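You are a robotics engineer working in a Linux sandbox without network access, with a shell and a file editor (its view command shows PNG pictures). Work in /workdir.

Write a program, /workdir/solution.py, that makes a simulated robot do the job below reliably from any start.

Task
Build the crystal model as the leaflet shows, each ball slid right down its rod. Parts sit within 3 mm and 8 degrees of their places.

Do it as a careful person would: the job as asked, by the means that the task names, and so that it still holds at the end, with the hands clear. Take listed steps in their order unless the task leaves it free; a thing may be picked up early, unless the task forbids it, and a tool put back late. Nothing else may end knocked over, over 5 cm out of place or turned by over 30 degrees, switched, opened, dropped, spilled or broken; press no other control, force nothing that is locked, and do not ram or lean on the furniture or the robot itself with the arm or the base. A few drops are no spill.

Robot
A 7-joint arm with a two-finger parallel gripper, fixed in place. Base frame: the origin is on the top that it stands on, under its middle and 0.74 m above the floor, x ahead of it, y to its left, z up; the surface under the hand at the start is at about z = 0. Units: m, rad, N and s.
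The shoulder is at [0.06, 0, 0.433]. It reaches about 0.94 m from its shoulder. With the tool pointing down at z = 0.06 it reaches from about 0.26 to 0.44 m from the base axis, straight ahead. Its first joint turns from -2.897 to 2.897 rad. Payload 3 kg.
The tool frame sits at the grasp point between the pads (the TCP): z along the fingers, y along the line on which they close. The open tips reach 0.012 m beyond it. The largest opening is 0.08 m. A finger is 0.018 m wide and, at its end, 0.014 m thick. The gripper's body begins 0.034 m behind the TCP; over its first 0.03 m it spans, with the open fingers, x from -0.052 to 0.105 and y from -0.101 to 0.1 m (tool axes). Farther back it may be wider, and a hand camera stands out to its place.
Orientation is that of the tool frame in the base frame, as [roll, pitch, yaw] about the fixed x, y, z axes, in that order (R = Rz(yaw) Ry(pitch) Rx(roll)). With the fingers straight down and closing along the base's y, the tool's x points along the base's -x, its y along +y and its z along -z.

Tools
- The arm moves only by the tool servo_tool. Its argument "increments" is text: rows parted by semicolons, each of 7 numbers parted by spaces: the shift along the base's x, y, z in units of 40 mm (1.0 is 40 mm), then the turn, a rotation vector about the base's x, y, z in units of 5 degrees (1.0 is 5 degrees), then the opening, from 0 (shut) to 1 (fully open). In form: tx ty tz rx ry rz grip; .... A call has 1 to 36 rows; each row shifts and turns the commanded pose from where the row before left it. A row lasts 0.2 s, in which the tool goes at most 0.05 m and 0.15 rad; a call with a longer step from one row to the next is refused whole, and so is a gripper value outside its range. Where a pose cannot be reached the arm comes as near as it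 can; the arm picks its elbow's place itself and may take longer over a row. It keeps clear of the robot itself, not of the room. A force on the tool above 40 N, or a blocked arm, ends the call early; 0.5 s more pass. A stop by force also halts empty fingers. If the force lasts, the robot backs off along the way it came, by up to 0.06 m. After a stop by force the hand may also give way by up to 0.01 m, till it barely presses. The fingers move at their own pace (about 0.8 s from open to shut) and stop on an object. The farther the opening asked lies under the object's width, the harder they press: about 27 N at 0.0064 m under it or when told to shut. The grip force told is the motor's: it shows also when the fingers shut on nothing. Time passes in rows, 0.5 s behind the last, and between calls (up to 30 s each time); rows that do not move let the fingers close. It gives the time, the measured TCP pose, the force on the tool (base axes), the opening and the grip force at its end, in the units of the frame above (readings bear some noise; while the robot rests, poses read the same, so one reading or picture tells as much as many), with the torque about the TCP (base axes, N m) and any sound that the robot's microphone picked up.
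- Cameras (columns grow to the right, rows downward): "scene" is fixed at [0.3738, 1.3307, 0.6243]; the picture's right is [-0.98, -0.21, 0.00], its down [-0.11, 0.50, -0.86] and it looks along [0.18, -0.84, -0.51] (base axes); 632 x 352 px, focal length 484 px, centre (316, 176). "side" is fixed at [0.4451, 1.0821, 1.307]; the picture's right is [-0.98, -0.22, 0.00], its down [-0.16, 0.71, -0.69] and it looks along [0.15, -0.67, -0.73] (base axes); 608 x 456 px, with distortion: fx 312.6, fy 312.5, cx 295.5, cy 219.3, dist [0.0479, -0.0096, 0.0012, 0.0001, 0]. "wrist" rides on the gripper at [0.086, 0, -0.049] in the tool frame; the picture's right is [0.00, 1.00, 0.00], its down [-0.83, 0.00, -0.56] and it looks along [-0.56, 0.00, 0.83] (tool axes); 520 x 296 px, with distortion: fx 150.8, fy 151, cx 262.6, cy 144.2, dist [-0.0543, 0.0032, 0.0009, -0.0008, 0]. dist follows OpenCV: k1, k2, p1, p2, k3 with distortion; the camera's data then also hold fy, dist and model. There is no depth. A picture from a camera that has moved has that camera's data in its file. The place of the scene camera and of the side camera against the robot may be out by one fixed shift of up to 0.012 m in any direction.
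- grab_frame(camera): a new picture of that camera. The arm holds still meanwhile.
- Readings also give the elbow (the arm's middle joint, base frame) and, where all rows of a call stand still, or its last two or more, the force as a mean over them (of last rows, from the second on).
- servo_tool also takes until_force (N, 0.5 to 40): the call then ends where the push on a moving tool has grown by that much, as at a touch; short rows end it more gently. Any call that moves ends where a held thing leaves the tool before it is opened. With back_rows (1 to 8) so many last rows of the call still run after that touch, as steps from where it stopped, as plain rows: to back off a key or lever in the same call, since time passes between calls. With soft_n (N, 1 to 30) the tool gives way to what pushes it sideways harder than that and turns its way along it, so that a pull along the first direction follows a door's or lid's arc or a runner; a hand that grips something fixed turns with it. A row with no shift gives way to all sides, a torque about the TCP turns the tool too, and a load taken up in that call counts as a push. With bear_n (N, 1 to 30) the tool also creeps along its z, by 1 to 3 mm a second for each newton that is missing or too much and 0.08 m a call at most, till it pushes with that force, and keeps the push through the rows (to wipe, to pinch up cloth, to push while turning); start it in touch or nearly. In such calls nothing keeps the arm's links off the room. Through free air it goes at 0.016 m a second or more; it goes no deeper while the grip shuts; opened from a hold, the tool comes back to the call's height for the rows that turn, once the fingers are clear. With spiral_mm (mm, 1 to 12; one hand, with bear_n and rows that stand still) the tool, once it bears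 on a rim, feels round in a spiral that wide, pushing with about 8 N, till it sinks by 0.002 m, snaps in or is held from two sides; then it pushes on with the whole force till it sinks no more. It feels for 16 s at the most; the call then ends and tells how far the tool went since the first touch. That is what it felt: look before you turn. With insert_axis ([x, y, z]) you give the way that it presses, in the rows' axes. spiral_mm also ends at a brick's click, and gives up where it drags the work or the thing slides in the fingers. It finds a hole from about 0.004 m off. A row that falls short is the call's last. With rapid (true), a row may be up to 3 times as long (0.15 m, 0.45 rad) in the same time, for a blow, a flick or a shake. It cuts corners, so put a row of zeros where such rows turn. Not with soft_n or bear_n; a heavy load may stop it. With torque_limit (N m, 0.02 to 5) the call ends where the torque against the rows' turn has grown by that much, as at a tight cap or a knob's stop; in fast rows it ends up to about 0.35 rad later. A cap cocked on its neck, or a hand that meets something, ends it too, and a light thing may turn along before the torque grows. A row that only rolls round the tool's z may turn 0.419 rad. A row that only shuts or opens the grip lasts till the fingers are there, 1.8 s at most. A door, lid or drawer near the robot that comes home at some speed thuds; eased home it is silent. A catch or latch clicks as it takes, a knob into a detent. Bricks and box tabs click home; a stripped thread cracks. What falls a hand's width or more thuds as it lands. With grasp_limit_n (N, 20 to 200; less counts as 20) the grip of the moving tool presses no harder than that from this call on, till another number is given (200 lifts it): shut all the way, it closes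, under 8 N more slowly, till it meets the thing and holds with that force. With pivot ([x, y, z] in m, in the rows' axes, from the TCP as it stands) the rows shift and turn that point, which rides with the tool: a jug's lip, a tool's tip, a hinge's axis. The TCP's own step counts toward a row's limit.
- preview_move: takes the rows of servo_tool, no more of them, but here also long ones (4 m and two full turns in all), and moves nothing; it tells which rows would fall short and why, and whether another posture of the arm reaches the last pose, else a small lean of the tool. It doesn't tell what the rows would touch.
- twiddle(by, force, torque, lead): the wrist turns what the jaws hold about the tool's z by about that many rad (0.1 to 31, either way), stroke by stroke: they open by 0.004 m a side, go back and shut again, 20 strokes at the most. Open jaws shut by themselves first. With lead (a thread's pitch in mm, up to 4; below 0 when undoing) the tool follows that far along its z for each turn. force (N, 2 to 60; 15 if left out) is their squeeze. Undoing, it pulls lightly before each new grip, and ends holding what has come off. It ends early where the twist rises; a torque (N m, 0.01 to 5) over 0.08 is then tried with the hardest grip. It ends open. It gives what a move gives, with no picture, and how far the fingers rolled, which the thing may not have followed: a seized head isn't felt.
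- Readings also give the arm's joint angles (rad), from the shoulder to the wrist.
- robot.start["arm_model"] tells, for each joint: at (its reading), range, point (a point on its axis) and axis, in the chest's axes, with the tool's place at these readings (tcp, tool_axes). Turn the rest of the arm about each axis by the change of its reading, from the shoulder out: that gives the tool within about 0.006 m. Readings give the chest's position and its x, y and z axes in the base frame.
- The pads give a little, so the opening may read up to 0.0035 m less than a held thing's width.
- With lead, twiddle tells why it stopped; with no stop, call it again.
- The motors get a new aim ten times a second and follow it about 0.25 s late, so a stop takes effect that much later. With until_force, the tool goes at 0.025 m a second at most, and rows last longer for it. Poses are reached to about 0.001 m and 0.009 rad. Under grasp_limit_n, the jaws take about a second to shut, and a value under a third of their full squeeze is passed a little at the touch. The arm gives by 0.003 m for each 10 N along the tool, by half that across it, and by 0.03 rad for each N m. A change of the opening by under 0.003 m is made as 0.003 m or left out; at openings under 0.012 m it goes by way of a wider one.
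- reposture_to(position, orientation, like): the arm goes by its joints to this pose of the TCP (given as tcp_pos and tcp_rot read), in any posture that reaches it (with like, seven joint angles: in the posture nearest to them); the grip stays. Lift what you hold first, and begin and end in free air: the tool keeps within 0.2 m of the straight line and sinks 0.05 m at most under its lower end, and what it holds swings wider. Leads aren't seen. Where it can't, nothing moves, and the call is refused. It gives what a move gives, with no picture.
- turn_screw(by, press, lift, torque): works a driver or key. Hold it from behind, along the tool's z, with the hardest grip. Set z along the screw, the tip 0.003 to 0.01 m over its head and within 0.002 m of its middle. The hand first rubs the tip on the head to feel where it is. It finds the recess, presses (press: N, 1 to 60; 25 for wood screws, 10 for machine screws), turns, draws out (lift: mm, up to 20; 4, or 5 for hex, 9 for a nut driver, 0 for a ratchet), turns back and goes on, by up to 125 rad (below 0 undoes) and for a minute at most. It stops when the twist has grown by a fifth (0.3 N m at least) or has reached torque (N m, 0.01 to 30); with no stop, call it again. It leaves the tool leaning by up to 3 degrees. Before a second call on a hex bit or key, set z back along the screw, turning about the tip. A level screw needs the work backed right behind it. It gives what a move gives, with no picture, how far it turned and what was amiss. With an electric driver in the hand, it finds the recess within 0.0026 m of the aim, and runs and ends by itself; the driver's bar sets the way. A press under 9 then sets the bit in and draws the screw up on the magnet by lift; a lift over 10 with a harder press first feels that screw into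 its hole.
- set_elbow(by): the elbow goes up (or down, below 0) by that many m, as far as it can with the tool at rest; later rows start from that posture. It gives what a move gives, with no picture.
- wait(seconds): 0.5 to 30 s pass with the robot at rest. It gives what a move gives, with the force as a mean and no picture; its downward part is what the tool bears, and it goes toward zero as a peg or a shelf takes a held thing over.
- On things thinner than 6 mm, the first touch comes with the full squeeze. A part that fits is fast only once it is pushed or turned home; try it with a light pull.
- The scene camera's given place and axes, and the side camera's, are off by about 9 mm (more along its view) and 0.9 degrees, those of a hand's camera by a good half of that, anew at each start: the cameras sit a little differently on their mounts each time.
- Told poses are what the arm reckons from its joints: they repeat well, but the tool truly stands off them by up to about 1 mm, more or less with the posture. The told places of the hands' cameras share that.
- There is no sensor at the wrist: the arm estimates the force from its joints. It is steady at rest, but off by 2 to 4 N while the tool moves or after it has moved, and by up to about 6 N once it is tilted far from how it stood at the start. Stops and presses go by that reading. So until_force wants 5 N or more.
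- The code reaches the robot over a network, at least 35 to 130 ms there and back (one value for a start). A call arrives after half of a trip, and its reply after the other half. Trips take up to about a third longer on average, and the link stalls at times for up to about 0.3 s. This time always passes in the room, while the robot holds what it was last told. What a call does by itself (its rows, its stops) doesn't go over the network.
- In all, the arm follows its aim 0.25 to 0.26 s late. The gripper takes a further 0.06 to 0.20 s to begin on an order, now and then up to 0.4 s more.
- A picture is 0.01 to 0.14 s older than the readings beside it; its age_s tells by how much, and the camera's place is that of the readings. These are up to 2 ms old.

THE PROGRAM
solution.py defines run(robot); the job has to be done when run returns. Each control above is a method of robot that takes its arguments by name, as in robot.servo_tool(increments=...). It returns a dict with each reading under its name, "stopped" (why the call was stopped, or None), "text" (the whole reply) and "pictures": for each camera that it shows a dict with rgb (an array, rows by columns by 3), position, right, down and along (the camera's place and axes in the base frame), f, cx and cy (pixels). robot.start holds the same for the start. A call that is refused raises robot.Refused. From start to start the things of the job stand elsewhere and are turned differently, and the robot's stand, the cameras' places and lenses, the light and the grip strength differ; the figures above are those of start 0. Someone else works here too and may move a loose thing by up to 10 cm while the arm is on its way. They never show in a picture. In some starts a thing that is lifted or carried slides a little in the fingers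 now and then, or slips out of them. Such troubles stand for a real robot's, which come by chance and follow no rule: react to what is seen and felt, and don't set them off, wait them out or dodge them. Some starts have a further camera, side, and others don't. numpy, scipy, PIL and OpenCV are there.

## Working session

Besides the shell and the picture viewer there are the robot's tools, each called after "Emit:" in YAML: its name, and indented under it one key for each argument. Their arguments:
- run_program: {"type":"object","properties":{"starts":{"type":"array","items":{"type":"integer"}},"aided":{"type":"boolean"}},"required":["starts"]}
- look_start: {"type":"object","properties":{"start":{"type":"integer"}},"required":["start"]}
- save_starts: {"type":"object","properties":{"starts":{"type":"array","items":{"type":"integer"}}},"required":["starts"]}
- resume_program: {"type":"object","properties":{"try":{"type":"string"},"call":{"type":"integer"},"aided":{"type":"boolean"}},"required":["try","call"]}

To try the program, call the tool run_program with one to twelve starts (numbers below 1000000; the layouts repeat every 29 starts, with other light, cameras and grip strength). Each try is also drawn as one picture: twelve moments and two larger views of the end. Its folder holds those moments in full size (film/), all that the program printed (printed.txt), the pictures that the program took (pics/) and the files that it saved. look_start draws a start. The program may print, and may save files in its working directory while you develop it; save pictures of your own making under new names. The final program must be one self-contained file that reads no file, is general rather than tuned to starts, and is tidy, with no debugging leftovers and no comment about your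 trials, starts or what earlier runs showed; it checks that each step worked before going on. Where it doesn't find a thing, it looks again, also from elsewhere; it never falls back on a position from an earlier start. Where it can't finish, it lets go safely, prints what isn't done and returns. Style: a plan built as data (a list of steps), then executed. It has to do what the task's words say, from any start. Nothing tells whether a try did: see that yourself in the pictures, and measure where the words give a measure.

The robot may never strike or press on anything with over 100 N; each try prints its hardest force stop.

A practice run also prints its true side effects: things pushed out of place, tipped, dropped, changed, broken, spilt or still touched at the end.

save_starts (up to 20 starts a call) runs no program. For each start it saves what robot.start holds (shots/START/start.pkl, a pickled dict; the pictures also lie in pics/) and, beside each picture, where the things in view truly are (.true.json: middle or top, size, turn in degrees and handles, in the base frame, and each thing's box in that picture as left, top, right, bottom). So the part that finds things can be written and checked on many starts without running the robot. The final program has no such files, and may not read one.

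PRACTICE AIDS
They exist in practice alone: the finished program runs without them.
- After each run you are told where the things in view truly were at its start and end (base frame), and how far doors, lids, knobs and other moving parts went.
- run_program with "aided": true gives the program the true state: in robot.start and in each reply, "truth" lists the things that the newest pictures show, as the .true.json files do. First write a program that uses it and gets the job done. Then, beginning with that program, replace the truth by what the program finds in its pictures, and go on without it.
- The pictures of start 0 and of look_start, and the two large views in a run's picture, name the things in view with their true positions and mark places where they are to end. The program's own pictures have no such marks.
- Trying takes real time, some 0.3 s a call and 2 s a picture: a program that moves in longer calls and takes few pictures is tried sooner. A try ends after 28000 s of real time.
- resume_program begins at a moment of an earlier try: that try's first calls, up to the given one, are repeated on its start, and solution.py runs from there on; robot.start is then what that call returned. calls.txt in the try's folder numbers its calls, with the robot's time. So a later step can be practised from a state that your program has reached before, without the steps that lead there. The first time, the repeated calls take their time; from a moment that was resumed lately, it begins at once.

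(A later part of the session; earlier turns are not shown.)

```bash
        """Gets an upright part of this kind into the hand, held so that it can go on one of the rods."""
        part = None
        for _ in range(ATTEMPTS):
            upright = [each for each in self.scene.parts if each.kind is kind and each.upright]
            if upright:
                move = choose_pick(self.scene, upright, rods)
                note("pick", kind.name, move.part.centre, "r", reach_of(move.part.centre), "room", move.room, "tilt", np.degrees(np.arcsin(move.axes[2, 0])), "t", self.arm.reply["time_s"])  # DBG
                carry = choose_carry(self.scene, move.part) if move.room < 0.45 else move
                if carry.room <= move.room + 0.1 and move.room >= -0.4:
                    return self.take(move)
                part = self.shift(carry)
            elif part is None or part.kind is not kind:
                part = self.find_lying(kind)
            else:
                move = choose_turn(self.scene, part) if part.axis is not None else Move(-np.inf)
                part = self.shift(move if move.room > 0.25 else choose_carry(self.scene, part))
        raise Trouble(f"the {kind.name} couldn't be stood up")

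    # -- threading

    def over_rod(self, rod, axes):
        """The pose in which the held part's lower end is on the rod's tip."""
        lean = axes @ self.held.axis
        if angle_between(lean, UP) > np.radians(1.5 if self.held.kind.stemmed else 5):
            axes = turn_onto(lean, UP) @ axes
        return self.scene.tip(rod) - axes @ self.held.mouth, axes

    def approach(self, rods):
        """Brings the held part over one of the rods; gives the rod and the view from there."""
        for _ in range(3):
            room, rod, axes = choose_rod(self.scene, self.held, rods)
            note("  rod", rod, room)  # DBG
            if room < 0:
                break
            self.travel(*self.over_rod(rod, axes))
            view = self.look()
            self.check_held(view)
            if not self.scene.refit_base([view], self.held):
                raise Trouble("the base isn't where it was")
            axes = self.over_rod(rod, axes)[1]
            if thread_margins(self.scene, self.held, rod, self.held.mouth, axes) > min(room, 1) - 0.25:
                return rod, view
        raise BadGrip("the hand has no clear way to the rod")

    def push_on(self, place, depth):
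        """Lowers the held part from the rod's tip, giving way sideways as it goes on; gives how far it got."""
        goal, sunk = place - depth * UP, 0.0
        for _ in range(3):
            arrived = self.arm.line(goal, speed=0.015, until_force=6)
            note("    in", (self.arm.place - place) * 1000, self.arm.force, "" if arrived else "STOP")  # DBG
            self.go(True, "")
            before, sunk = sunk, place[2] - self.arm.place[2]
            if arrived or sunk > 0.75 * depth or sunk < before + 0.0015:
                break
            goal = self.arm.place * LEVEL + goal[2] * UP
        return sunk

    def thread(self, rods):
        """Lowers the held part on to one of the rods and lets it slide; gives the rod."""
        rod, high = self.approach(rods)
        depth = insertion(self.held.kind)
        for feeler in FEELERS:
            place, axes = self.over_rod(rod, self.arm.aim[1])
            if thread_margins(self.scene, self.held, rod, self.held.mouth, axes) < -0.25:
                break
            self.descend(place + 0.014 * UP, axes)
            view = self.look()
            self.check_held(view)
            if not self.scene.refit_base([high, view], self.held):
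                raise Trouble("the base has been moved")
            place, axes = self.over_rod(rod, axes)
            place = place + unit(axes[:, :2].T * LEVEL).T @ feeler
            self.go(self.arm.line(place + 0.003 * UP, axes, speed=0.02, rest=1), "the way to the rod")
            note("    over", (self.arm.place - place) * 1000)  # DBG
            sunk = self.push_on(place, depth)
            if sunk - self.check_held(self.look()) > 0.6 * depth:
                self.let_go()
                return rod
            note("    RETRY")  # DBG
            self.go(self.arm.line(self.arm.aim[0] + (sunk + 0.01) * UP, speed=0.03), "the way up")
        raise BadGrip(f"the {self.held.kind.name} wouldn't go on its rod")

    def seated(self, rod, step):
        """Whether the part is seen right down its rod."""
        wanted = self.scene.on_rod(rod, step).centre
        self.go(self.arm.line(self.arm.aim[0] + 0.04 * UP, speed=0.08, rest=2), "the way up")
        for side in (None, -45, -135, -225, 0):
            if side is not None:
                yaw = bearing(wanted) + np.radians(side)
                self.travel(wanted + 0.03 * heading(yaw), tool_axes(yaw, np.radians(10)))
            seen = sight(self.look(), wanted, step.kind.colour)
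            note("  seat", side, seen and ((seen.centre - wanted) * 1000, round(float(seen.miss(wanted)) * 1000, 1), seen.support), self.true(self.scene.on_rod(rod, step)), "#", self.shots)  # DBG
            if seen and seen.fits(wanted, 0.0025):
                return True
        return False

    # -- steps

    def attempt(self, step):
        rods = self.scene.free_rods(step)
        if self.held is None:
            self.fetch(step.kind, rods)
        try:
            rod = self.thread(rods)
        except BadGrip:
            self.lay_aside()
            raise
        if not self.seated(rod, step):
            raise Trouble(f"the {step.kind.name} isn't seen down its rod")
        self.scene.stacks[rod].append(step)

    def do(self, step):
        """Puts one part on the model."""
        done = self.scene.steps_done
        for _ in range(ATTEMPTS):
            try:
                if not self.informed:
                    self.survey(step)
                if self.scene.steps_done == done:
                    self.attempt(step)
                return
            except Trouble as trouble:
                print(f"Looking again: {trouble}.")
                note("TROUBLE", trouble, self.arm.reply["stopped"], self.arm.width, self.arm.reply["time_s"], "#", self.shots)  # DBG
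                self.informed = False
        raise GivenUp(f"the {step.kind.name} couldn't be put on {step.where}")

    def withdraw(self):
        """Sets down what is still in the hand, and takes the hand clear."""
        for _ in range(3):
            with suppress(Trouble):
                if self.held:
                    self.lay_aside()
                return self.rise()


def run(robot):
    builder = Builder(robot)
    try:
        for step in PLAN:
            builder.do(step)
        print("The model is built.")
    except (GivenUp, robot.Refused) as reason:
        left = Counter(PLAN[builder.scene.steps_done:])
        print(f"Stopped: {reason}. Not done:", "; ".join(f"{n} x {s.kind.name} on {s.where}" for s, n in left.items()))
    finally:
        builder.withdraw()
''')
sub('a_head.py','from dataclasses','from collections import Counter\nfrom contextlib import suppress\nfrom dataclasses')
sub('a_head.py','''STEM_RADIUS, ROD''','''BALL_HEIGHTS = {"red": 0.02, "green": 0.023, "blue": 0.04}
STEM_RADIUS, ROD''')
sub('g_scene.py','''find_balls(view, "red") + find_balls(view, "green") + find_balls(view, "blue", 0.046):''','''(seen for each in BALL_HEIGHTS.items() for seen in find_balls(view, *each)):''')
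sub('e_parts.py','''    axes = directions(UP, np.radians(110), 0.07)
    if stemmed:
''','''    axes = directions(UP, np.radians(110), 0.07)
    if plain:
        holes = np.array([mouth_match(view, plain, centre, sign * axes) for view in views for sign in (1, -1)])
        holes = np.nansum(holes, 0) / (np.isfinite(holes).sum(0) + 1)
        bore = axes[np.argmax(holes)] * np.sign(axes[np.argmax(holes), 2])
        note("   id", colour, centre, len(views), "hole", holes.max(), holes[:12].max(), np.degrees(np.arccos(bore[2])))  # DBG
        if holes.max() > 0.25 and bore[2] > np.cos(np.radians(15)):
            return Part(plain, centre, UP)
    if stemmed:
''')
swap('e_parts.py','''    match = np.array([mouth_match(view, plain, centre, sign''','def examine','''    return Part(plain, centre, bore if holes.max() > 0.2 else None)


''')
s=open('dev/rl.py').read()
s=s.replace("sol.Part(s.K[h[0]],h[1],h[2])","sol.Part(s.K[h[0]],*h[1:])");open('dev/rl.py','w').write(s)
s=open('dev/t_id2.py').read().replace("sc.map(V,S)","sc.map(V,S,PLAN[-1])");open('dev/t_id2.py','w').write(s)
E
./build.sh; python dev/t_id2.py | sed 's/np.float64//g' | cut -c1-200; python -m pyflakes sol.py 2>&1 | head
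```

```text
5 15 9s id/pla/0 0.588..0.644 id/red/0 0.312..0.543 ss/lon/0 0.124..0.155 ss/pla/0 -0.180..-0.162 ss/two/0 0.276..0.276
  lying plain green ball 101 -169.0 ((85.0), (127.0))
13 15 9s id/pla/0 0.646..0.705 id/pla/101 0.319..0.319 id/red/0 0.425..0.633 ss/lon/0 0.121..0.149 ss/pla/0 -0.176..-0.153 ss/pla/101 -0.109..-0.109 ss/two/0 0.280..0.280 st/pla/101 0.000..0.000
  lying two-stemmed blue ball 99 -106.0 ((72.0), (173.0))
  lying plain green ball 101 -169.0 ((89.0), (-53.0))
13 14 9s id/pla/0 0.621..0.704 id/pla/101 0.347..0.347 id/red/0 0.443..0.607 ss/lon/0 0.120..0.147 ss/pla/0 -0.176..-0.151 ss/pla/101 -0.108..-0.108 st/pla/101 0.000..0.000 st/two/99 0.045..0.045
0 15 8s id/pla/0 0.599..0.694 id/red/0 0.454..0.609 ss/lon/0 0.119..0.151 ss/pla/0 -0.171..-0.129 ss/two/0 0.274..0.274
1 15 8s id/pla/0 0.716..0.784 id/red/0 0.570..0.731 ss/lon/0 0.124..0.158 ss/pla/0 -0.169..-0.149 ss/two/0 0.280..0.280
3 15 9s id/pla/0 0.569..0.664 id/red/0 0.289..0.522 ss/lon/0 0.128..0.159 ss/pla/0 -0.166..-0.143 ss/two/0 0.272..0.272
  lying red ball 80 -46.0 False
23 15 8s id/pla/0 0.479..0.607 id/red/0 0.416..0.478 id/red/80 0.099..0.099 ss/lon/0 0.123..0.161 ss/pla/0 -0.179..-0.160 ss/two/0 0.278..0.278
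  lying red ball 80 -46.0 False
23 15 8s id/pla/0 0.509..0.579 id/red/0 0.467..0.537 id/red/80 0.136..0.136 ss/lon/0 0.107..0.169 ss/pla/0 -0.175..-0.152 ss/two/0 0.294..0.294
  lying red ball 100 -102.0 False
24 15 8s id/pla/0 0.669..0.750 id/red/0 0.516..0.666 id/red/100 0.007..0.007 ss/lon/0 0.136..0.154 ss/pla/0 -0.182..-0.168 ss/two/0 0.274..0.274
python3.13: No module named pyflakes
```

```bash
cd /workdir && ls && wc -l src/*.py && cat build.sh && cat src/a_head.py src/a_idbg.py src/b_view.py
```

```text
build.sh
dev
layouts.py
pics
runs
sheet.py
shots
sol.py
solution.py
src
start0
  128 src/a_head.py
    9 src/a_idbg.py
  260 src/b_view.py
   69 src/c_kin.py
   60 src/d_arm.py
  271 src/e_parts.py
  118 src/f_base.py
  164 src/g_scene.py
  235 src/h_plan.py
  405 src/i_job.py
 1719 total
#!/bin/bash
# ./build.sh [extra.py | final]
cd /workdir; cat src/*.py > sol.py
if [ "$1" = final ]; then grep -v '# DBG$' sol.py > solution.py; else cp sol.py solution.py; if [ -n "$1" ]; then cat $1 >> solution.py; fi; fi
"""Builds the crystal model of the leaflet, with the wrist camera as the only eye."""
from collections import Counter
from contextlib import suppress
from dataclasses import dataclass, replace
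from functools import cached_property

import cv2
import numpy as np
from scipy import ndimage
from scipy.optimize import least_squares
from scipy.spatial.transform import Rotation


# ---------------------------------------------------------------- the kit and the plan (m)

@dataclass(frozen=True)
class Kind:
    """A bored ball. Its ends lie `below` and `above` the ball's centre, and the pads take it at `hold`."""
    name: str
    colour: str
    below: float
    above: float
    hold: float

    @property
    def radius(self):
        return RADIUS[self.colour]

    @property
    def stemmed(self):
        return self.above > self.radius

    @property
    def reversible(self):
        return self.above == self.below

    def depth(self, rise):
        """How far the part reaches under its ball's centre, when its axis has this upward share."""
        ends = np.maximum(self.below * rise, -self.above * rise) + STEM_RADIUS * np.sqrt(1.000001 - rise ** 2)
        return np.maximum(ends, self.radius * (np.abs(rise) < 0.9))


@dataclass(frozen=True)
class Step:
    """A part goes on one of these rods, where its ball ends at this height."""
    kind: Kind
    rods: tuple
    height: float
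    where: str


RADIUS = {"red": 0.015, "green": 0.018, "blue": 0.013}
BALL_HEIGHTS = {"red": 0.02, "green": 0.023, "blue": 0.04}
STEM_RADIUS, ROD_RADIUS, BORE_RADIUS = 0.0063, 0.0023, 0.003
COUNTERSINK_RADIUS, COUNTERSINK_DEPTH = 0.0045, 0.002
RED = Kind("red ball", "red", 0.0135, 0.0135, 0.0)
BLUE = Kind("two-stemmed blue ball", "blue", 0.0415, 0.0415, 0.025)
LONG_GREEN = Kind("long-stemmed green ball", "green", 0.0165, 0.0935, 0.075)
GREEN = Kind("plain green ball", "green", 0.0165, 0.0165, 0.0)

PLATE_HALF, PLATE_FOOT, PLATE_TOP, PITCH = 0.085, 0.005, 0.020, 0.055
TIPS = np.array([[0, 0, 0.176]]
                + [[x * PITCH, y * PITCH, 0.120] for x, y in ((1, 0), (0, 1), (-1, 0), (0, -1))]
                + [[x * PITCH, y * PITCH, 0.176] for x, y in ((1, 1), (-1, 1), (-1, -1), (1, -1))])
COLLARS = np.array([0.026] + 4 * [0.081] + 4 * [0.022])
CENTRE, FACES, CORNERS = (0,), (1, 2, 3, 4), (5, 6, 7, 8)
TRAY_HALF, TRAY_TOP, PEG_TOP = np.array([0.115, 0.07]), 0.008, 0.021
PEGS = np.array([[x, y, 0] for x in (-0.087, -0.029, 0.029, 0.087) for y in (-0.025, 0.041)])

PLAN = ([Step(RED, CENTRE, 0.038, "the foot of the centre rod"),
         Step(BLUE, CENTRE, 0.093, "the centre rod"),
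         Step(RED, CENTRE, 0.148, "the top of the centre rod")]
        + 4 * [Step(RED, FACES, 0.093, "a short rod")]
        + 4 * [Step(LONG_GREEN, CORNERS, 0.038, "the foot of a corner rod")]
        + 4 * [Step(GREEN, CORNERS, 0.148, "the top of a corner rod")])


# ---------------------------------------------------------------- vectors

UP = np.array([0.0, 0.0, 1.0])
LEVEL = np.array([1.0, 1.0, 0.0])


def length(v):
    return np.linalg.norm(v, axis=-1)


def unit(v):
    return v / np.maximum(length(v), 1e-12)[..., None]


def dot(a, b):
    return (a * b).sum(-1)


def angle_between(a, b):
    return np.arccos(np.clip(dot(a, b), -1, 1))


def across(d):
    """Two unit vectors square to d and to each other."""
    a = unit(np.cross(d, np.where(np.abs(d[..., :1]) < 0.8, [1.0, 0.0, 0.0], [0.0, 1.0, 0.0])))
    return a, np.cross(d, a)


def circle(d, count):
    """Unit vectors all round the direction d, along a new last-but-one axis."""
    a, b = across(d)
    around = np.linspace(0, 2 * np.pi, count, endpoint=False)[:, None]
    return np.cos(around) * a[..., None, :] + np.sin(around) * b[..., None, :]


def heading(angle):
    angle = np.asarray(angle, float)
    return np.stack([np.cos(angle), np.sin(angle), np.zeros_like(angle)], -1)


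def azimuth(v):
    return np.arctan2(v[..., 1], v[..., 0])


def turn(vector):
    return Rotation.from_rotvec(vector).as_matrix()


def turn_onto(a, b):
    """The shortest turn that takes the direction a to b."""
    return turn(unit(np.cross(a, b)) * angle_between(a, b))
def note(*a):  # DBG
    with np.printoptions(precision=4, suppress=True, linewidth=200, legacy="1.25"):  # DBG
        text = " ".join("%.3f" % v if isinstance(v, (float, np.floating)) else str(v) for v in a)  # DBG
    with open("notes.txt", "a") as f:  # DBG
        f.write(text + "\n")  # DBG
def record(*a):  # DBG
    import pickle  # DBG
    with open("looks.pkl", "ab") as f:  # DBG
        pickle.dump(a, f)  # DBG


# ---------------------------------------------------------------- pictures

def told_axes(picture):
    return Rotation.from_matrix(np.column_stack([picture["right"], picture["down"], picture["along"]])).as_matrix()


def tool_pose(reply):
    return np.array(reply["tcp_pos"], float), Rotation.from_euler("xyz", reply["tcp_rot"]).as_matrix()


class Mount:
    """How the camera's told pose follows from the tool's, and the `error` (shift, turn) that is found in it."""

    def __init__(self):
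        self.slopes, self.offsets, self.turns = [0.1 * np.eye(6)[3:]], [np.zeros(3)], []
        self.place, self.shift, self.axes = np.zeros(3), np.zeros(3), np.eye(3)
        self.error = np.zeros(6)

    def learn(self, picture, place, axes):
        """The camera is told to be at `place` on the tool, and off that by one `shift` in the base frame."""
        self.slopes.append(np.hstack([axes, np.eye(3)]))
        self.offsets.append(picture["position"] - place)
        self.turns.append(axes.T @ told_axes(picture))
        fit = np.linalg.lstsq(np.vstack(self.slopes), np.concatenate(self.offsets), rcond=None)[0]
        self.place, self.shift, self.axes = fit[:3], fit[3:], Rotation.from_matrix(self.turns).mean().as_matrix()


class View:
    """A wrist picture with the poses of the camera and the tool."""

    def __init__(self, picture, mount):
        raw = np.asarray(picture["rgb"], np.float32)
        self.rgb = cv2.GaussianBlur(raw, (0, 0), 0.5)
        self.light = cv2.GaussianBlur((raw / 255) ** 2.2, (0, 0), 0.5)
        self.mount = mount
        self.position, self.told_axes = np.asarray(picture["position"], float), told_axes(picture)
        self.f = float(picture["f"])
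        self.lens = np.array([[self.f, 0, picture["cx"]], [0, picture.get("fy", self.f), picture["cy"]], [0, 0, 1]])
        self.dist = np.asarray(picture.get("dist", np.zeros(5)), float)

    @cached_property
    def masks(self):
        return {colour: is_colour(self.rgb, colour).astype(np.float32) for colour in RADIUS}

    @cached_property
    def shade(self):
        return np.log(self.light.sum(-1) + 0.003)

    @cached_property
    def chroma(self):
        """Log strength of the colour, which highlights don't change."""
        return np.log(np.ptp(self.light, axis=-1) + 0.002)

    @property
    def told_place(self):
        return self.position - self.mount.shift

    @property
    def tool_axes(self):
        return self.told_axes @ self.mount.axes.T

    @property
    def tool_place(self):
        return self.told_place - self.tool_axes @ self.mount.place

    @property
    def place(self):
        return self.told_place + self.told_axes @ self.mount.error[:3]

    @property
    def axes(self):
        return self.told_axes @ turn(self.mount.error[3:])

    def pixel(self, points):
        """The width of a pixel at these points."""
        return length(points - self.place) / self.f

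    def project(self, points):
        """Pixels of points in the base frame; far off the picture for those it can't see."""
        c = (points - self.place) @ self.axes
        depth = np.maximum(c[..., 2], 1e-6)
        x, y = c[..., 0] / depth, c[..., 1] / depth
        r2 = np.minimum(x * x + y * y, 7.0)
        k1, k2, p1, p2, k3 = self.dist
        gain = 1 + r2 * (k1 + r2 * (k2 + r2 * k3))
        u = x * gain + 2 * p1 * x * y + p2 * (r2 + 2 * x * x)
        v = y * gain + 2 * p2 * x * y + p1 * (r2 + 2 * y * y)
        uv = np.stack([u, v], -1) * np.diag(self.lens)[:2] + self.lens[:2, 2] - 0.5
        return np.where((r2 < 7.0)[..., None], uv, -99.0)

    def rays(self, uv):
        flat = cv2.undistortPointsIter(np.asarray(uv, float).reshape(-1, 1, 2) + 0.5, self.lens, self.dist,
                                       None, None, (cv2.TERM_CRITERIA_COUNT, 20, 0)).reshape(-1, 2)
        return unit(np.column_stack([flat, np.ones(len(flat))])) @ self.axes.T

    def frames(self, points):
        uv = self.project(points)
        return ((uv >= 1) & (uv <= np.array(self.rgb.shape[1::-1]) - 2)).all(-1)

    def shows(self, points, blobs=()):
        """Which points lie in the picture, behind neither the hand nor a blob (x, y, z, radius)."""
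        eye = (self.place - self.tool_place) @ self.tool_axes
        ray = (points - self.place) @ self.tool_axes
        share = (eye[0] + 0.011) / np.maximum(-ray[..., 0], 1e-9)
        y, z = eye[1] + share * ray[..., 1], eye[2] + share * ray[..., 2]
        seen = self.frames(points) & ~((share < 1) & (z < 0.016) & ((np.abs(y) < 0.075) | (z < -0.025)))
        if len(blobs):
            ray, to = unit(points - self.place), blobs[:, :3] - self.place
            along = ray @ to.T
            near = dot(to, to) - along ** 2 < (blobs[:, 3] + 2 * along / self.f) ** 2
            seen &= ~(near & (along > 0) & (along < length(points - self.place)[..., None])).any(-1)
        return seen

    def sample(self, image, points):
        uv = self.project(points)
        where = [uv[..., 1].ravel(), uv[..., 0].ravel()]
        planes = image[None] if image.ndim == 2 else image.transpose(2, 0, 1)
        values = np.stack([ndimage.map_coordinates(plane, where, order=1, mode="nearest") for plane in planes], -1)
        return values.reshape(uv.shape[:-1] + image.shape[2:])


def is_colour(rgb, colour):
    r, g, b = rgb[..., 0], rgb[..., 1], rgb[..., 2]
    if colour == "red":
        return (r > 1.8 * g + 6) & (r > 1.8 * b + 6)
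    if colour == "green":
        return (g > 1.35 * r + 5) & (g > 1.2 * b + 4)
    return (b > 1.4 * r + 6) & (b > 1.25 * g + 4)


def peak(curves, where, span=7):
    """The middle of each curve's highest hump, among the places `where`."""
    near = np.abs(np.arange(curves.shape[-1]) - curves.argmax(-1)[..., None]) <= span
    weight = np.maximum(curves - 0.4 * curves.max(-1, keepdims=True), 0) * near + 1e-12
    return dot(weight, where) / weight.sum(-1)


# ---------------------------------------------------------------- balls in one picture

@dataclass
class Sighting:
    """The outline of a ball in one view: a cone with its axis in the camera's frame."""
    view: View
    colour: str
    axis: np.ndarray
    angle: float
    support: float

    @property
    def ray(self):
        return self.view.axes @ self.axis

    @property
    def distance(self):
        return RADIUS[self.colour] / np.sin(self.angle)

    @property
    def centre(self):
        return self.view.place + self.ray * self.distance

    def at_height(self, z):
        return self.view.place + self.ray * (z - self.view.place[2]) / self.ray[2]

    def miss(self, point):
        return length(np.cross(point - self.view.place, self.ray))

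    def fits(self, centre, tolerance):
        """Whether a ball at this centre has the direction and the size that were seen."""
        return self.miss(centre) < tolerance and abs(length(centre - self.view.place) / self.distance - 1) < 0.15


def rim_points(view, ray, angle, colour, reach):
    """Rays on the ball's rim, searched within `reach` pixels of the given cone."""
    outward = circle(ray, 64)
    steps = np.arange(-reach - 2.5, reach + 2.51, 0.25)
    angles = angle + steps / view.f
    points = view.place + np.cos(angles)[:, None] * ray + np.sin(angles)[:, None] * outward[:, None]
    profiles = view.sample(view.rgb, points)
    slopes = length(np.diff(view.sample(view.light, points), axis=1))
    coloured = is_colour(profiles, colour)
    found = []
    for k in np.flatnonzero(view.frames(points).all(1)):
        ends = np.flatnonzero(coloured[k, :-1] & ~coloured[k, 1:])
        ends = ends[(ends >= 7) & (ends < len(steps) - 10)]
        if not len(ends):
            continue
        end = ends[np.argmin(np.abs(steps[ends]))]
        inner, outer = profiles[k, end - 7:end - 3].mean(0), profiles[k, end + 7:end + 11].mean(0)
        if length(outer - inner) > 25 and is_colour(inner, colour) and not is_colour(outer, colour):
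            edge = angle + peak(slopes[k, end - 5:end + 10], steps[end - 5:end + 10] + 0.125) / view.f
            found.append(np.cos(edge) * ray + np.sin(edge) * outward[k])
    return np.array(found)


def fit_cone(rays, angle, pixel):
    """The cone of about that angle on which most of the rays lie."""
    picks = np.random.default_rng(0).integers(len(rays), size=(200, 3))
    picks = rays[picks[(np.diff(np.sort(picks), axis=1) > 1).all(1)]]
    axes = np.cross(picks[:, 1] - picks[:, 0], picks[:, 2] - picks[:, 0])
    axes = unit(axes * np.sign(dot(axes, picks[:, 0]))[:, None])
    angles = angle_between(axes, picks[:, 0])
    misses = (angle_between(axes[:, None], rays) - angles[:, None]) / pixel
    score = np.exp(-(misses / 0.4) ** 2).sum(1) * (np.abs(angles / angle - 1) < 0.25)
    if not len(score) or score.max() < 8:
        return None
    miss = misses[np.argmax(score)]
    for _ in range(4):
        weight = np.exp(-(miss / 0.6) ** 2)
        plane = np.linalg.lstsq(rays * weight[:, None], weight, rcond=None)[0]
        axis, angle = unit(plane), np.arccos(min(1 - 1e-9, 1 / length(plane)))
        miss = (angle_between(rays, axis) - angle) / pixel
    return axis, angle, (np.abs(miss) < 0.55).sum() / 64


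def sight(view, centre, colour, reach=3.0):
    """Measures the ball that is expected at `centre`, or gives None."""
    distance = length(centre - view.place)
    if distance < 2 * RADIUS[colour] or not view.frames(centre):
        return None
    ray, angle = unit(centre - view.place), np.arcsin(RADIUS[colour] / distance)
    for span in (reach, 1.5):
        rim = rim_points(view, ray, angle, colour, span)
        cone = fit_cone(rim, angle, 1 / view.f) if len(rim) >= 16 else None
        if cone is None:
            return None
        ray, angle, support = cone
    return Sighting(view, colour, ray @ view.axes, angle, support) if support > 0.33 else None


def ball_cover(view, centres, colour):
    """How well the colour fills the outline of a ball at each of these places, and ends there."""
    ring = RADIUS[colour] * circle(unit(centres - view.place), 16)
    cover = [view.sample(view.masks[colour], centres[:, None] + size * ring).mean(1) for size in (0.5, 0.8, 1.35)]
    return 0.3 * cover[0] + 0.7 * cover[1] - 0.8 * cover[2]


def find_balls(view, colour, height=0.025):
    """All balls of a colour that lie at about this height."""
    rows, columns = np.nonzero(cv2.morphologyEx(view.masks[colour], cv2.MORPH_CLOSE, np.ones((7, 7))))
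    keep = (rows + columns) % 2 == 0
    if not keep.any():
        return []
    rays = view.rays(np.column_stack([columns[keep], rows[keep]]))
    rays = rays[rays[:, 2] < -0.3]
    distances = (height - view.place[2]) / rays[:, 2]
    centres = view.place + rays * distances[:, None]
    score, found = ball_cover(view, centres, colour) * in_reach(centres), []
    for _ in range(24):
        if score.max(initial=0) < 0.4:
            break
        best = np.argmax(score)
        angle = RADIUS[colour] / distances[best]
        score[rays @ rays[best] > np.cos(0.9 * angle)] = 0
        seen = sight(view, centres[best], colour, reach=max(2.5, 0.3 * view.f * angle))
        if seen and abs(seen.angle - angle) < 0.7 / view.f + 0.14 * seen.angle:
            if all(angle_between(seen.ray, other.ray) > 0.6 * seen.angle for other in found):
                found.append(seen)
    return found
```

```bash
cd /workdir && cat src/c_kin.py src/d_arm.py
```

```text
# ---------------------------------------------------------------- the arm's geometry

SHOULDER = np.array([0.06, 0.0, 0.433])
UPPER_ARM, FOREARM, WRIST_OFFSET, HAND_LENGTH = 0.3266, 0.3928, 0.088, 0.2068
UPPER_ARM_BEND, FOREARM_BEND = 0.2554, 0.2116
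ROLL_RANGE = (-3.45, 1.9)
# Spheres that make up the forearm: (to the left of the wrist, back from it, radius)
FOREARM_BLOBS = np.array([[0, 0, 0.06], [0.082, 0, 0.058], [0.075, 0.07, 0.055],
                          [0.02, 0.08, 0.055], [0.06, 0.15, 0.055], [0, 0.22, 0.065]])


def tool_axes(yaw, tilt):
    """Tool frames with the camera's side toward `yaw` and the fingers leaning that way by `tilt`."""
    yaw, tilt = np.broadcast_arrays(yaw, tilt)
    level, sin, cos = heading(yaw), np.sin(tilt)[..., None], np.cos(tilt)[..., None]
    x, z = level * cos + UP * sin, level * sin - UP * cos
    return np.stack([x, np.cross(z, x), z], -1)


def bearing(point):
    return azimuth(point - SHOULDER)


def reach_of(point):
    return length((point - SHOULDER) * LEVEL)


def in_reach(point):
    return (reach_of(point) > 0.42) & (reach_of(point) < 0.96)


def polar(reach, angle, height):
    return SHOULDER * LEVEL + reach * heading(angle) + height * UP


@dataclass
class Posture:
    """Elbow-up postures, with the centres of FOREARM_BLOBS; `ease` is below zero where a joint runs out."""
    joints: np.ndarray
    forearm: np.ndarray
    ease: np.ndarray


def posture_for(place, axes):
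    x, z = axes[..., 0], axes[..., 2]
    flange = place - HAND_LENGTH * z
    out = unit(np.cross(np.cross(UP, heading(bearing(flange))), -z))
    for _ in range(8):
        wrist = flange - WRIST_OFFSET * out
        swing, span = bearing(wrist), length(wrist - SHOULDER)
        held = np.minimum(span, UPPER_ARM + FOREARM - 1e-6)
        line = np.arctan2(reach_of(wrist), wrist[..., 2] - SHOULDER[2])
        upper = line - np.arccos(np.clip((UPPER_ARM ** 2 + held ** 2 - FOREARM ** 2) / (2 * UPPER_ARM * held), -1, 1))
        lower = line + np.arccos(np.clip((FOREARM ** 2 + held ** 2 - UPPER_ARM ** 2) / (2 * FOREARM * held), -1, 1))
        lower = lower + FOREARM_BEND
        along = heading(swing) * np.sin(lower)[..., None] + UP * np.cos(lower)[..., None]
        out = unit(out + 2 * unit(along - dot(along, z)[..., None] * z + 1e-9))
    hinge, level = np.cross(out, z), np.cross(UP, heading(swing))
    twist = np.arctan2(dot(np.cross(level, hinge), along), dot(level, hinge))
    bend = angle_between(along, z)
    roll = np.arctan2(dot(np.cross(-out, x), z), dot(-out, x))
    roll = np.where(roll > 2.35, roll - 2 * np.pi, roll)
    joints = np.stack([swing, upper - UPPER_ARM_BEND, 0 * swing, lower - upper + UPPER_ARM_BEND, twist, bend, roll], -1)
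    forearm = wrist[..., None, :] + FOREARM_BLOBS[:, :2] @ np.stack([hinge, -along], -2)
    ease = np.min([(0.718 - span) / 0.018, (bend - 0.1) / 0.15, (1.7 - np.abs(twist)) / 0.4,
                   (roll - ROLL_RANGE[0]) / 0.1, (ROLL_RANGE[1] - roll) / 0.1], axis=0)
    return Posture(joints, forearm, ease)


# ---------------------------------------------------------------- moving

FULL_OPENING = 0.08


class Arm:
    """Moves the tool and keeps the newest readings. `aim` is the pose that the motors were last told."""

    def __init__(self, robot):
        self.robot = robot
        self.opening = FULL_OPENING
        self.read(robot.start)
        self.aim = self.place, self.axes

    def read(self, reply):
        self.reply = reply
        self.place, self.axes = tool_pose(reply)
        self.force = np.array(reply["contact_force"], float)  # DBG
        self.width = float(reply["gripper_width"])
        if "ound" in reply.get("text", "").split("\n")[-1] or reply.get("sound"): note("   SOUND", reply.get("sound"), reply["text"][-150:])  # DBG
        if reply["stopped"]:
            self.aim = self.place, self.axes
        return not reply["stopped"]

    def rows(self, steps, **limits):
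        grip = self.opening / FULL_OPENING
        rows = [" ".join(f"{v:.5f}" for v in (*shift / 0.04, *np.degrees(spin) / 5, grip)) for shift, spin in steps]
        return all(self.read(self.robot.servo_tool(increments=";".join(rows[k:k + 36]), **limits))
                   for k in range(0, len(rows), 36))

    def line(self, place, axes=None, speed=0.15, rest=0, **limits):
        """Goes straight to a pose; False where it was stopped."""
        start, axes = self.aim[0], self.aim[1] if axes is None else axes
        shift, spin = place - start, Rotation.from_matrix(axes @ self.aim[1].T).as_rotvec()
        count = int(max(1, np.ceil(length(shift) / (0.2 * speed)), np.ceil(length(spin) / 0.1)))
        self.aim = place, axes
        arrived = self.rows([(shift / count, spin / count)] * count + [(np.zeros(3), np.zeros(3))] * rest, **limits)
        if not arrived and "on the row's line" in self.reply["stopped"]:
            self.aim = start + unit(shift) * dot(self.place - start, unit(shift)), axes
        return arrived

    def swing(self, place, axes):
        """Goes by the joints to a pose, elbow up. Only for high places in free air."""
        try:
            reply = self.robot.reposture_to(position=place.tolist(), like=posture_for(place, axes).joints.tolist(),
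                                            orientation=Rotation.from_matrix(axes).as_euler("xyz").tolist())
        except self.robot.Refused:
            note("   REFUSED", place)  # DBG
            return False
        self.aim = place, axes
        return self.read(reply)

    def grip(self, opening):
        self.opening = min(opening, FULL_OPENING)
        return self.rows([(np.zeros(3), np.zeros(3))])

    def rest(self, seconds=0.5):
        return self.read(self.robot.wait(seconds=seconds))
```

```bash
cd /workdir && cat src/e_parts.py
```

```text
# ---------------------------------------------------------------- parts in several pictures

@dataclass(eq=False)
class Part:
    """`axis` runs along the bore toward the upper end (None while unknown); the pads take it `hold` along that."""
    kind: Kind
    centre: np.ndarray
    axis: np.ndarray
    hold: float = 0.0

    @property
    def upright(self):
        return self.axis is not None and self.axis[2] > np.cos(np.radians(12 if self.kind.stemmed else 20))

    @property
    def mouth(self):
        return self.centre - self.kind.below * self.axis

    @property
    def grip_point(self):
        return self.centre + self.hold * self.axis if self.hold else self.centre

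    @property
    def width(self):
        return 2 * (STEM_RADIUS if self.hold else self.kind.radius)

    def moved(self, place, axes):
        """This part, given in a frame at (place, axes), in the outer frame."""
        return replace(self, centre=place + axes @ self.centre, axis=None if self.axis is None else axes @ self.axis)

    def within(self, place, axes):
        return self.moved(-place @ axes, axes.T)

    def blobs(self):
        """Spheres (x, y, z, radius) that make up the part."""
        blobs = [[*self.centre, self.kind.radius]]
        if self.kind.stemmed and self.axis is not None:
            for along in np.linspace(-self.kind.below + 0.003, self.kind.above - 0.003, 14):
                blobs.append([*(self.centre + along * self.axis), STEM_RADIUS + 0.001])
        return np.array(blobs)


def triangulate(sightings):
    """The centre that fits the sightings' directions and sizes best."""
    matrix, target = np.zeros((3, 3)), np.zeros(3)
    for seen in sightings:
        along = np.outer(seen.ray, seen.ray)
        weight = (np.eye(3) - along + along * seen.angle ** 2) * (seen.support * seen.angle) ** 2
        matrix, target = matrix + weight, target + weight @ seen.centre
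    return np.linalg.solve(matrix, target)


def group_sightings(sightings, tolerance):
    """Sorts sightings into groups that show the same ball from different places."""
    def backing(point, colour):
        miss = length(np.cross(point - eyes, rays))
        near = [k for k in np.argsort(-miss) if miss[k] < tolerance and free[k] and sightings[k].colour == colour]
        return list({id(sightings[k].view): k for k in near}.values())

    eyes, rays = np.array([s.view.place for s in sightings]), np.array([s.ray for s in sightings])
    seeds = [(k, s.at_height(z)) for k, s in enumerate(sightings)
             for z in ((0.019, 0.046) if s.colour == "blue" else (0.019,))]
    free, groups = np.ones(len(sightings), bool), []
    while free.any():
        group = max((backing(point, sightings[k].colour) for k, point in seeds if free[k]),
                    key=lambda members: sum(sightings[k].support for k in members))
        if len(group) < 2:
            break
        group = max(group, backing(triangulate([sightings[k] for k in group]), sightings[group[0]].colour), key=len)
        free[group] = False
        groups.append([sightings[k] for k in group])
    return groups


def locate_ball(views, colour, centre):
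    """Refines the centre of a ball that is about there; gives it with the views' total support."""
    for tolerance in (0.012, 0.004):
        group = [seen for seen in (sight(view, centre, colour) for view in views) if seen and seen.fits(centre, tolerance)]
        centre = triangulate(group) if group else centre
    return centre, sum(seen.support for seen in group)


def locate_balls(views, sightings):
    """Colours and centres of the balls on the bench that several views agree on, the surest first."""
    guesses = [(group[0].colour, triangulate(group)) for group in group_sightings(sightings, 0.006)]
    guesses += [(seen.colour, seen.centre) for seen in sightings if seen.colour == "blue" and seen.support > 0.55]
    found = []
    for colour, guess in guesses:
        others = np.array([other for _, _, other in found]).reshape(-1, 3)
        if length(others - guess).min(initial=1) > 0.015:
            centre, support = locate_ball(views, colour, guess)
            if support > 1.6 and 0.006 < centre[2] < 0.06 and length(others - centre).min(initial=1) > 0.015:
                found.append((support, colour, centre))
    note("   support", [(c[0], round(float(s), 1)) for s, c, _ in found])  # DBG
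    return [ball[1:] for ball in sorted(found, key=lambda ball: -ball[0])]


def calibrate(mount, sightings):
    """Finds the error of the camera's mount from plain colour balls seen from several poses."""
    sightings = [s for s in sightings if s.support > 0.6 and s.colour != "blue"]
    for tolerance in (0.02, 0.008):
        groups = [g for g in group_sightings(sightings, tolerance) if len(g) > 2]
        if len(groups) < 4:
            return False
        seen = [s for g in groups for s in g]
        ball = np.array([k for k, g in enumerate(groups) for _ in g])
        places, axes = np.array([s.view.told_place for s in seen]), np.array([s.view.told_axes for s in seen])
        first, second = across(np.array([s.axis for s in seen]))
        angles, radii = np.array([s.angle for s in seen]), np.array([RADIUS[s.colour] for s in seen])
        on_tray = np.array([TRAY_TOP + (RED if g[0].colour == "red" else GREEN).below for g in groups])

        def misfit(x):
            centres = x[6:].reshape(-1, 3)
            c = (np.einsum("nij,ni->nj", axes, centres[ball] - places) - x[:3]) @ turn(x[3:6])
            pixels = np.array([dot(unit(c), first), dot(unit(c), second), radii / length(c) - np.sin(angles)])
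            return np.concatenate([pixels.ravel() * seen[0].view.f / 0.2, (centres[:, 2] - on_tray) / 0.0008,
                                   x[:6] / np.repeat([0.02, 0.05], 3)])

        x = np.concatenate([mount.error] + [triangulate(g) for g in groups])
        for loss in ("soft_l1", "cauchy"):
            x = least_squares(misfit, x, loss=loss, x_scale="jac", max_nfev=60).x
        mount.error = x[:6]
    return True


def directions(about, spread, step):
    """Directions within `spread` of `about`, some `step` apart."""
    count = int(4 * np.pi / step ** 2 * (1 - np.cos(spread)) / 2) + 1
    k = np.arange(count)
    z = 1 - (1 - np.cos(spread)) * k / count
    a, b = across(about)
    around = k[:, None] * np.pi * (3 - 5 ** 0.5)
    return z[:, None] * about + np.sqrt(1 - z * z)[:, None] * (np.cos(around) * a + np.sin(around) * b)


def mouth_match(view, kind, centre, axes):
    """How well the picture shows the bore's mouth, if it lay along each of these axes; NaN where hidden."""
    mouth, around = (centre + kind.above * axes)[:, None], circle(axes, 16)
    eye = unit(view.place - mouth)
    facing = dot(eye, axes[:, None])
    if kind.stemmed:
        outer, inner, end = (view.sample(view.shade, mouth + radius * around)
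                             for radius in (STEM_RADIUS + 0.0006, STEM_RADIUS - 0.0006, 0.005))
        hole = view.sample(view.shade, mouth - 0.0007 * axes[:, None] + 0.002 * around)
        match = np.minimum(np.abs(outer - inner), 0.3) + 0.6 * np.clip(end - hole, -0.3, 0.3)
    else:
        # The dark spot is what shows of the bore through the countersink.
        rim = COUNTERSINK_DEPTH * (eye / np.maximum(facing, 0.3)[..., None] - axes[:, None]) + BORE_RADIUS * around
        rim = mouth + rim * np.minimum(1, COUNTERSINK_RADIUS / length(rim))[..., None]
        out = 1.2 * view.pixel(centre) * unit(np.cross(np.roll(rim, -1, 1) - np.roll(rim, 1, 1), eye))
        match = np.clip(view.sample(view.chroma, rim + out) - view.sample(view.chroma, rim - out), -1, 1)
    visible = facing > (0.2 if kind.stemmed else 0.35 + 70 * view.pixel(centre))
    return np.where((visible & view.frames(mouth))[:, 0], match.mean(1), np.nan)


def stem_match(views, kind, centre, axes, blobs=()):
    """For stems along each of these axes: the share of the ball that they hide as they should, less the rest."""
    channel = list(RADIUS).index(kind.colour)
    root = np.sqrt(kind.radius ** 2 - STEM_RADIUS ** 2)
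    grid = np.stack(np.meshgrid(*2 * [np.linspace(-1, 1, 21)]), -1).reshape(-1, 2)
    grid = grid[length(grid) <= 1]
    score = np.zeros(len(axes))
    for view in views:
        eye, pixel = unit(view.place - centre), view.pixel(centre)
        disc = (kind.radius - 1.2 * pixel) * grid @ np.array(across(eye))
        disc = disc[view.shows(centre + disc + 0.7 * kind.radius * eye, blobs)]
        light = view.sample(view.light, centre + disc)
        grey = np.clip((0.52 - light[:, channel] / (light.sum(-1) + 1e-4)) / 0.1, -1, 1)
        for stems in (axes, -axes) if kind.reversible else (axes,):
            side, facing = unit(np.cross(stems, eye)), (stems @ eye)[:, None]
            x, y = np.cross(eye, side) @ disc.T, np.abs(side @ disc.T)
            arc, slant = np.sqrt(np.maximum(STEM_RADIUS ** 2 - y * y, 0)), np.sqrt(1.0001 - facing ** 2)
            inside = np.minimum(STEM_RADIUS - y, x - root * slant + facing * arc)
            inside = np.minimum(inside, kind.above * slant + facing * arc - x)
            score += (np.clip(0.5 + inside / pixel, 0, 1) * (facing > -0.3)) @ grey / len(grid)
    return score / max(len(views), 1)


def stem_outline(views, kind, centre, axes, blobs=()):
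    """How clearly both sides of stems along each of these axes stand out from what lies behind."""
    along = np.linspace(kind.radius + 0.005, kind.above - 0.004, 8)
    along = np.concatenate([along, -along]) if kind.reversible else along
    points, total = centre + along[:, None] * axes[:, None], 0
    for view in views:
        side, blur = unit(np.cross(axes[:, None], points - view.place)), view.pixel(centre)
        steps = [np.abs(view.sample(view.shade, points + (edge + blur) * side)
                        - view.sample(view.shade, points + (edge - blur) * side)) for edge in (-STEM_RADIUS, STEM_RADIUS)]
        clear = view.shows(points, np.vstack([np.reshape(blobs, (-1, 4)), [*centre, kind.radius]]))
        total = total + np.where(clear, np.minimum(steps, 0.3).mean(0), 0.1).mean(1)
    return total / len(views)


def nearest_views(views, centre, blobs=()):
    return sorted((view for view in views if view.shows(centre, blobs)), key=lambda v: length(v.place - centre))[:6]


def standing_stem(colour, centre, views):
    """The stemmed part that stands upright with its ball here, or None."""
    kind = {"blue": BLUE, "green": LONG_GREEN}.get(colour)
    if kind and centre[2] > kind.below - 0.004:
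        axes = np.vstack([UP, directions(UP, np.radians(110), 0.3)])
        match = stem_match(nearest_views(views, centre), kind, centre, axes)
        note("   ss", colour, centre, match[0], match.max())  # DBG
        if match[0] > max(0.03, 0.7 * match.max()):
            return Part(kind, centre, UP)
    return None


def identify(colour, centre, views, blobs=()):
    """Tells which kind of part a ball belongs to, and how its bore lies."""
    views = nearest_views(views, centre, blobs)
    plain, stemmed = {"red": (RED, None), "green": (GREEN, LONG_GREEN), "blue": (None, BLUE)}[colour]
    if not views:
        return Part(plain or stemmed, centre, None)
    axes = directions(UP, np.radians(110), 0.07)
    if plain:
        holes = np.array([mouth_match(view, plain, centre, sign * axes) for view in views for sign in (1, -1)])
        holes = np.nansum(holes, 0) / (np.isfinite(holes).sum(0) + 1)
        bore = axes[np.argmax(holes)] * np.sign(axes[np.argmax(holes), 2])
        note("   id", colour, centre, len(views), "hole", holes.max(), holes[:12].max(), np.degrees(np.arccos(bore[2])))  # DBG
        if holes.max() > 0.25 and bore[2] > np.cos(np.radians(15)):
            return Part(plain, centre, UP)
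    if stemmed:
        match = stem_match(views, stemmed, centre, axes, blobs)
        note("   st", colour, centre, len(views), "stem", match.max(), axes[np.argmax(match)])  # DBG
        if not plain or match.max() > 0.012:
            axes = directions(axes[np.argmax(match)], 0.3, 0.02)
            match = stem_match(views, stemmed, centre, axes, blobs) + 0.2 * stem_outline(views, stemmed, centre, axes, blobs)
            axis = axes[np.argmax(match)]
            return Part(stemmed, centre, axis if plain else axis * np.sign(axis[2]))
    return Part(plain, centre, bore if holes.max() > 0.2 else None)


def examine(view, held):
    """Measures anew a part that is in the hand (tool frame); None where its ball isn't seen."""
    kind, steps = held.kind, np.linspace(-1, 1, 41) * (0.02 + 0.8 * held.hold)
    shifts = np.stack(np.meshgrid(steps, 0, steps), -1).reshape(-1, 3)
    centres = view.tool_place + (held.centre + shifts) @ view.tool_axes.T
    score = ball_cover(view, centres, kind.colour) * view.frames(centres) - 4 * length(shifts)
    seen = sight(view, centres[np.argmax(score)], kind.colour, 5.0)
    if not seen or length(seen.centre - centres[np.argmax(score)]) > 0.02:
        return None
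    before = held.moved(view.tool_place, view.tool_axes)
    now = replace(before, centre=seen.centre)
    if held.hold:
        now.hold = length(before.grip_point - now.centre)
        if length(np.cross(now.centre - before.centre, before.axis)) > 0.0018:
            now.axis = unit(before.grip_point - now.centre)
    if now.axis is not None and (held.hold or not kind.stemmed):
        now.axis = bore_axis(view, now)
    return now.within(view.tool_place, view.tool_axes)


def bore_axis(view, part):
    """The bore's direction in a close view: the part's own, unless the mouth is clearly seen elsewhere."""
    kind, about = part.kind, part.axis
    if kind.stemmed:
        about = unit(about - (about @ view.tool_axes[:, 1]) * view.tool_axes[:, 1])
        axes = turn(np.arange(-0.008, 0.008, 0.0002)[:, None] / kind.above * view.tool_axes[:, 1]) @ about
    else:
        axes = directions(about, 0.7, 0.025)
    match = np.nan_to_num(mouth_match(view, kind, part.centre, axes))
    if match.max() < (0.28 if kind.stemmed else 0.45):
        note("   no mouth", match.max())  # DBG
        return about
    near = length(axes - axes[np.argmax(match)]) * kind.above < 0.003
    axis = unit(np.maximum(match - 0.8 * match.max(), 0) * near @ axes)
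    note("     mouth", match.max(), np.degrees((axis - about) @ view.tool_axes)[:2].round(1))  # DBG
    return axis if length(axis - about) > (0.035 if kind.stemmed else 0.07) else about
```

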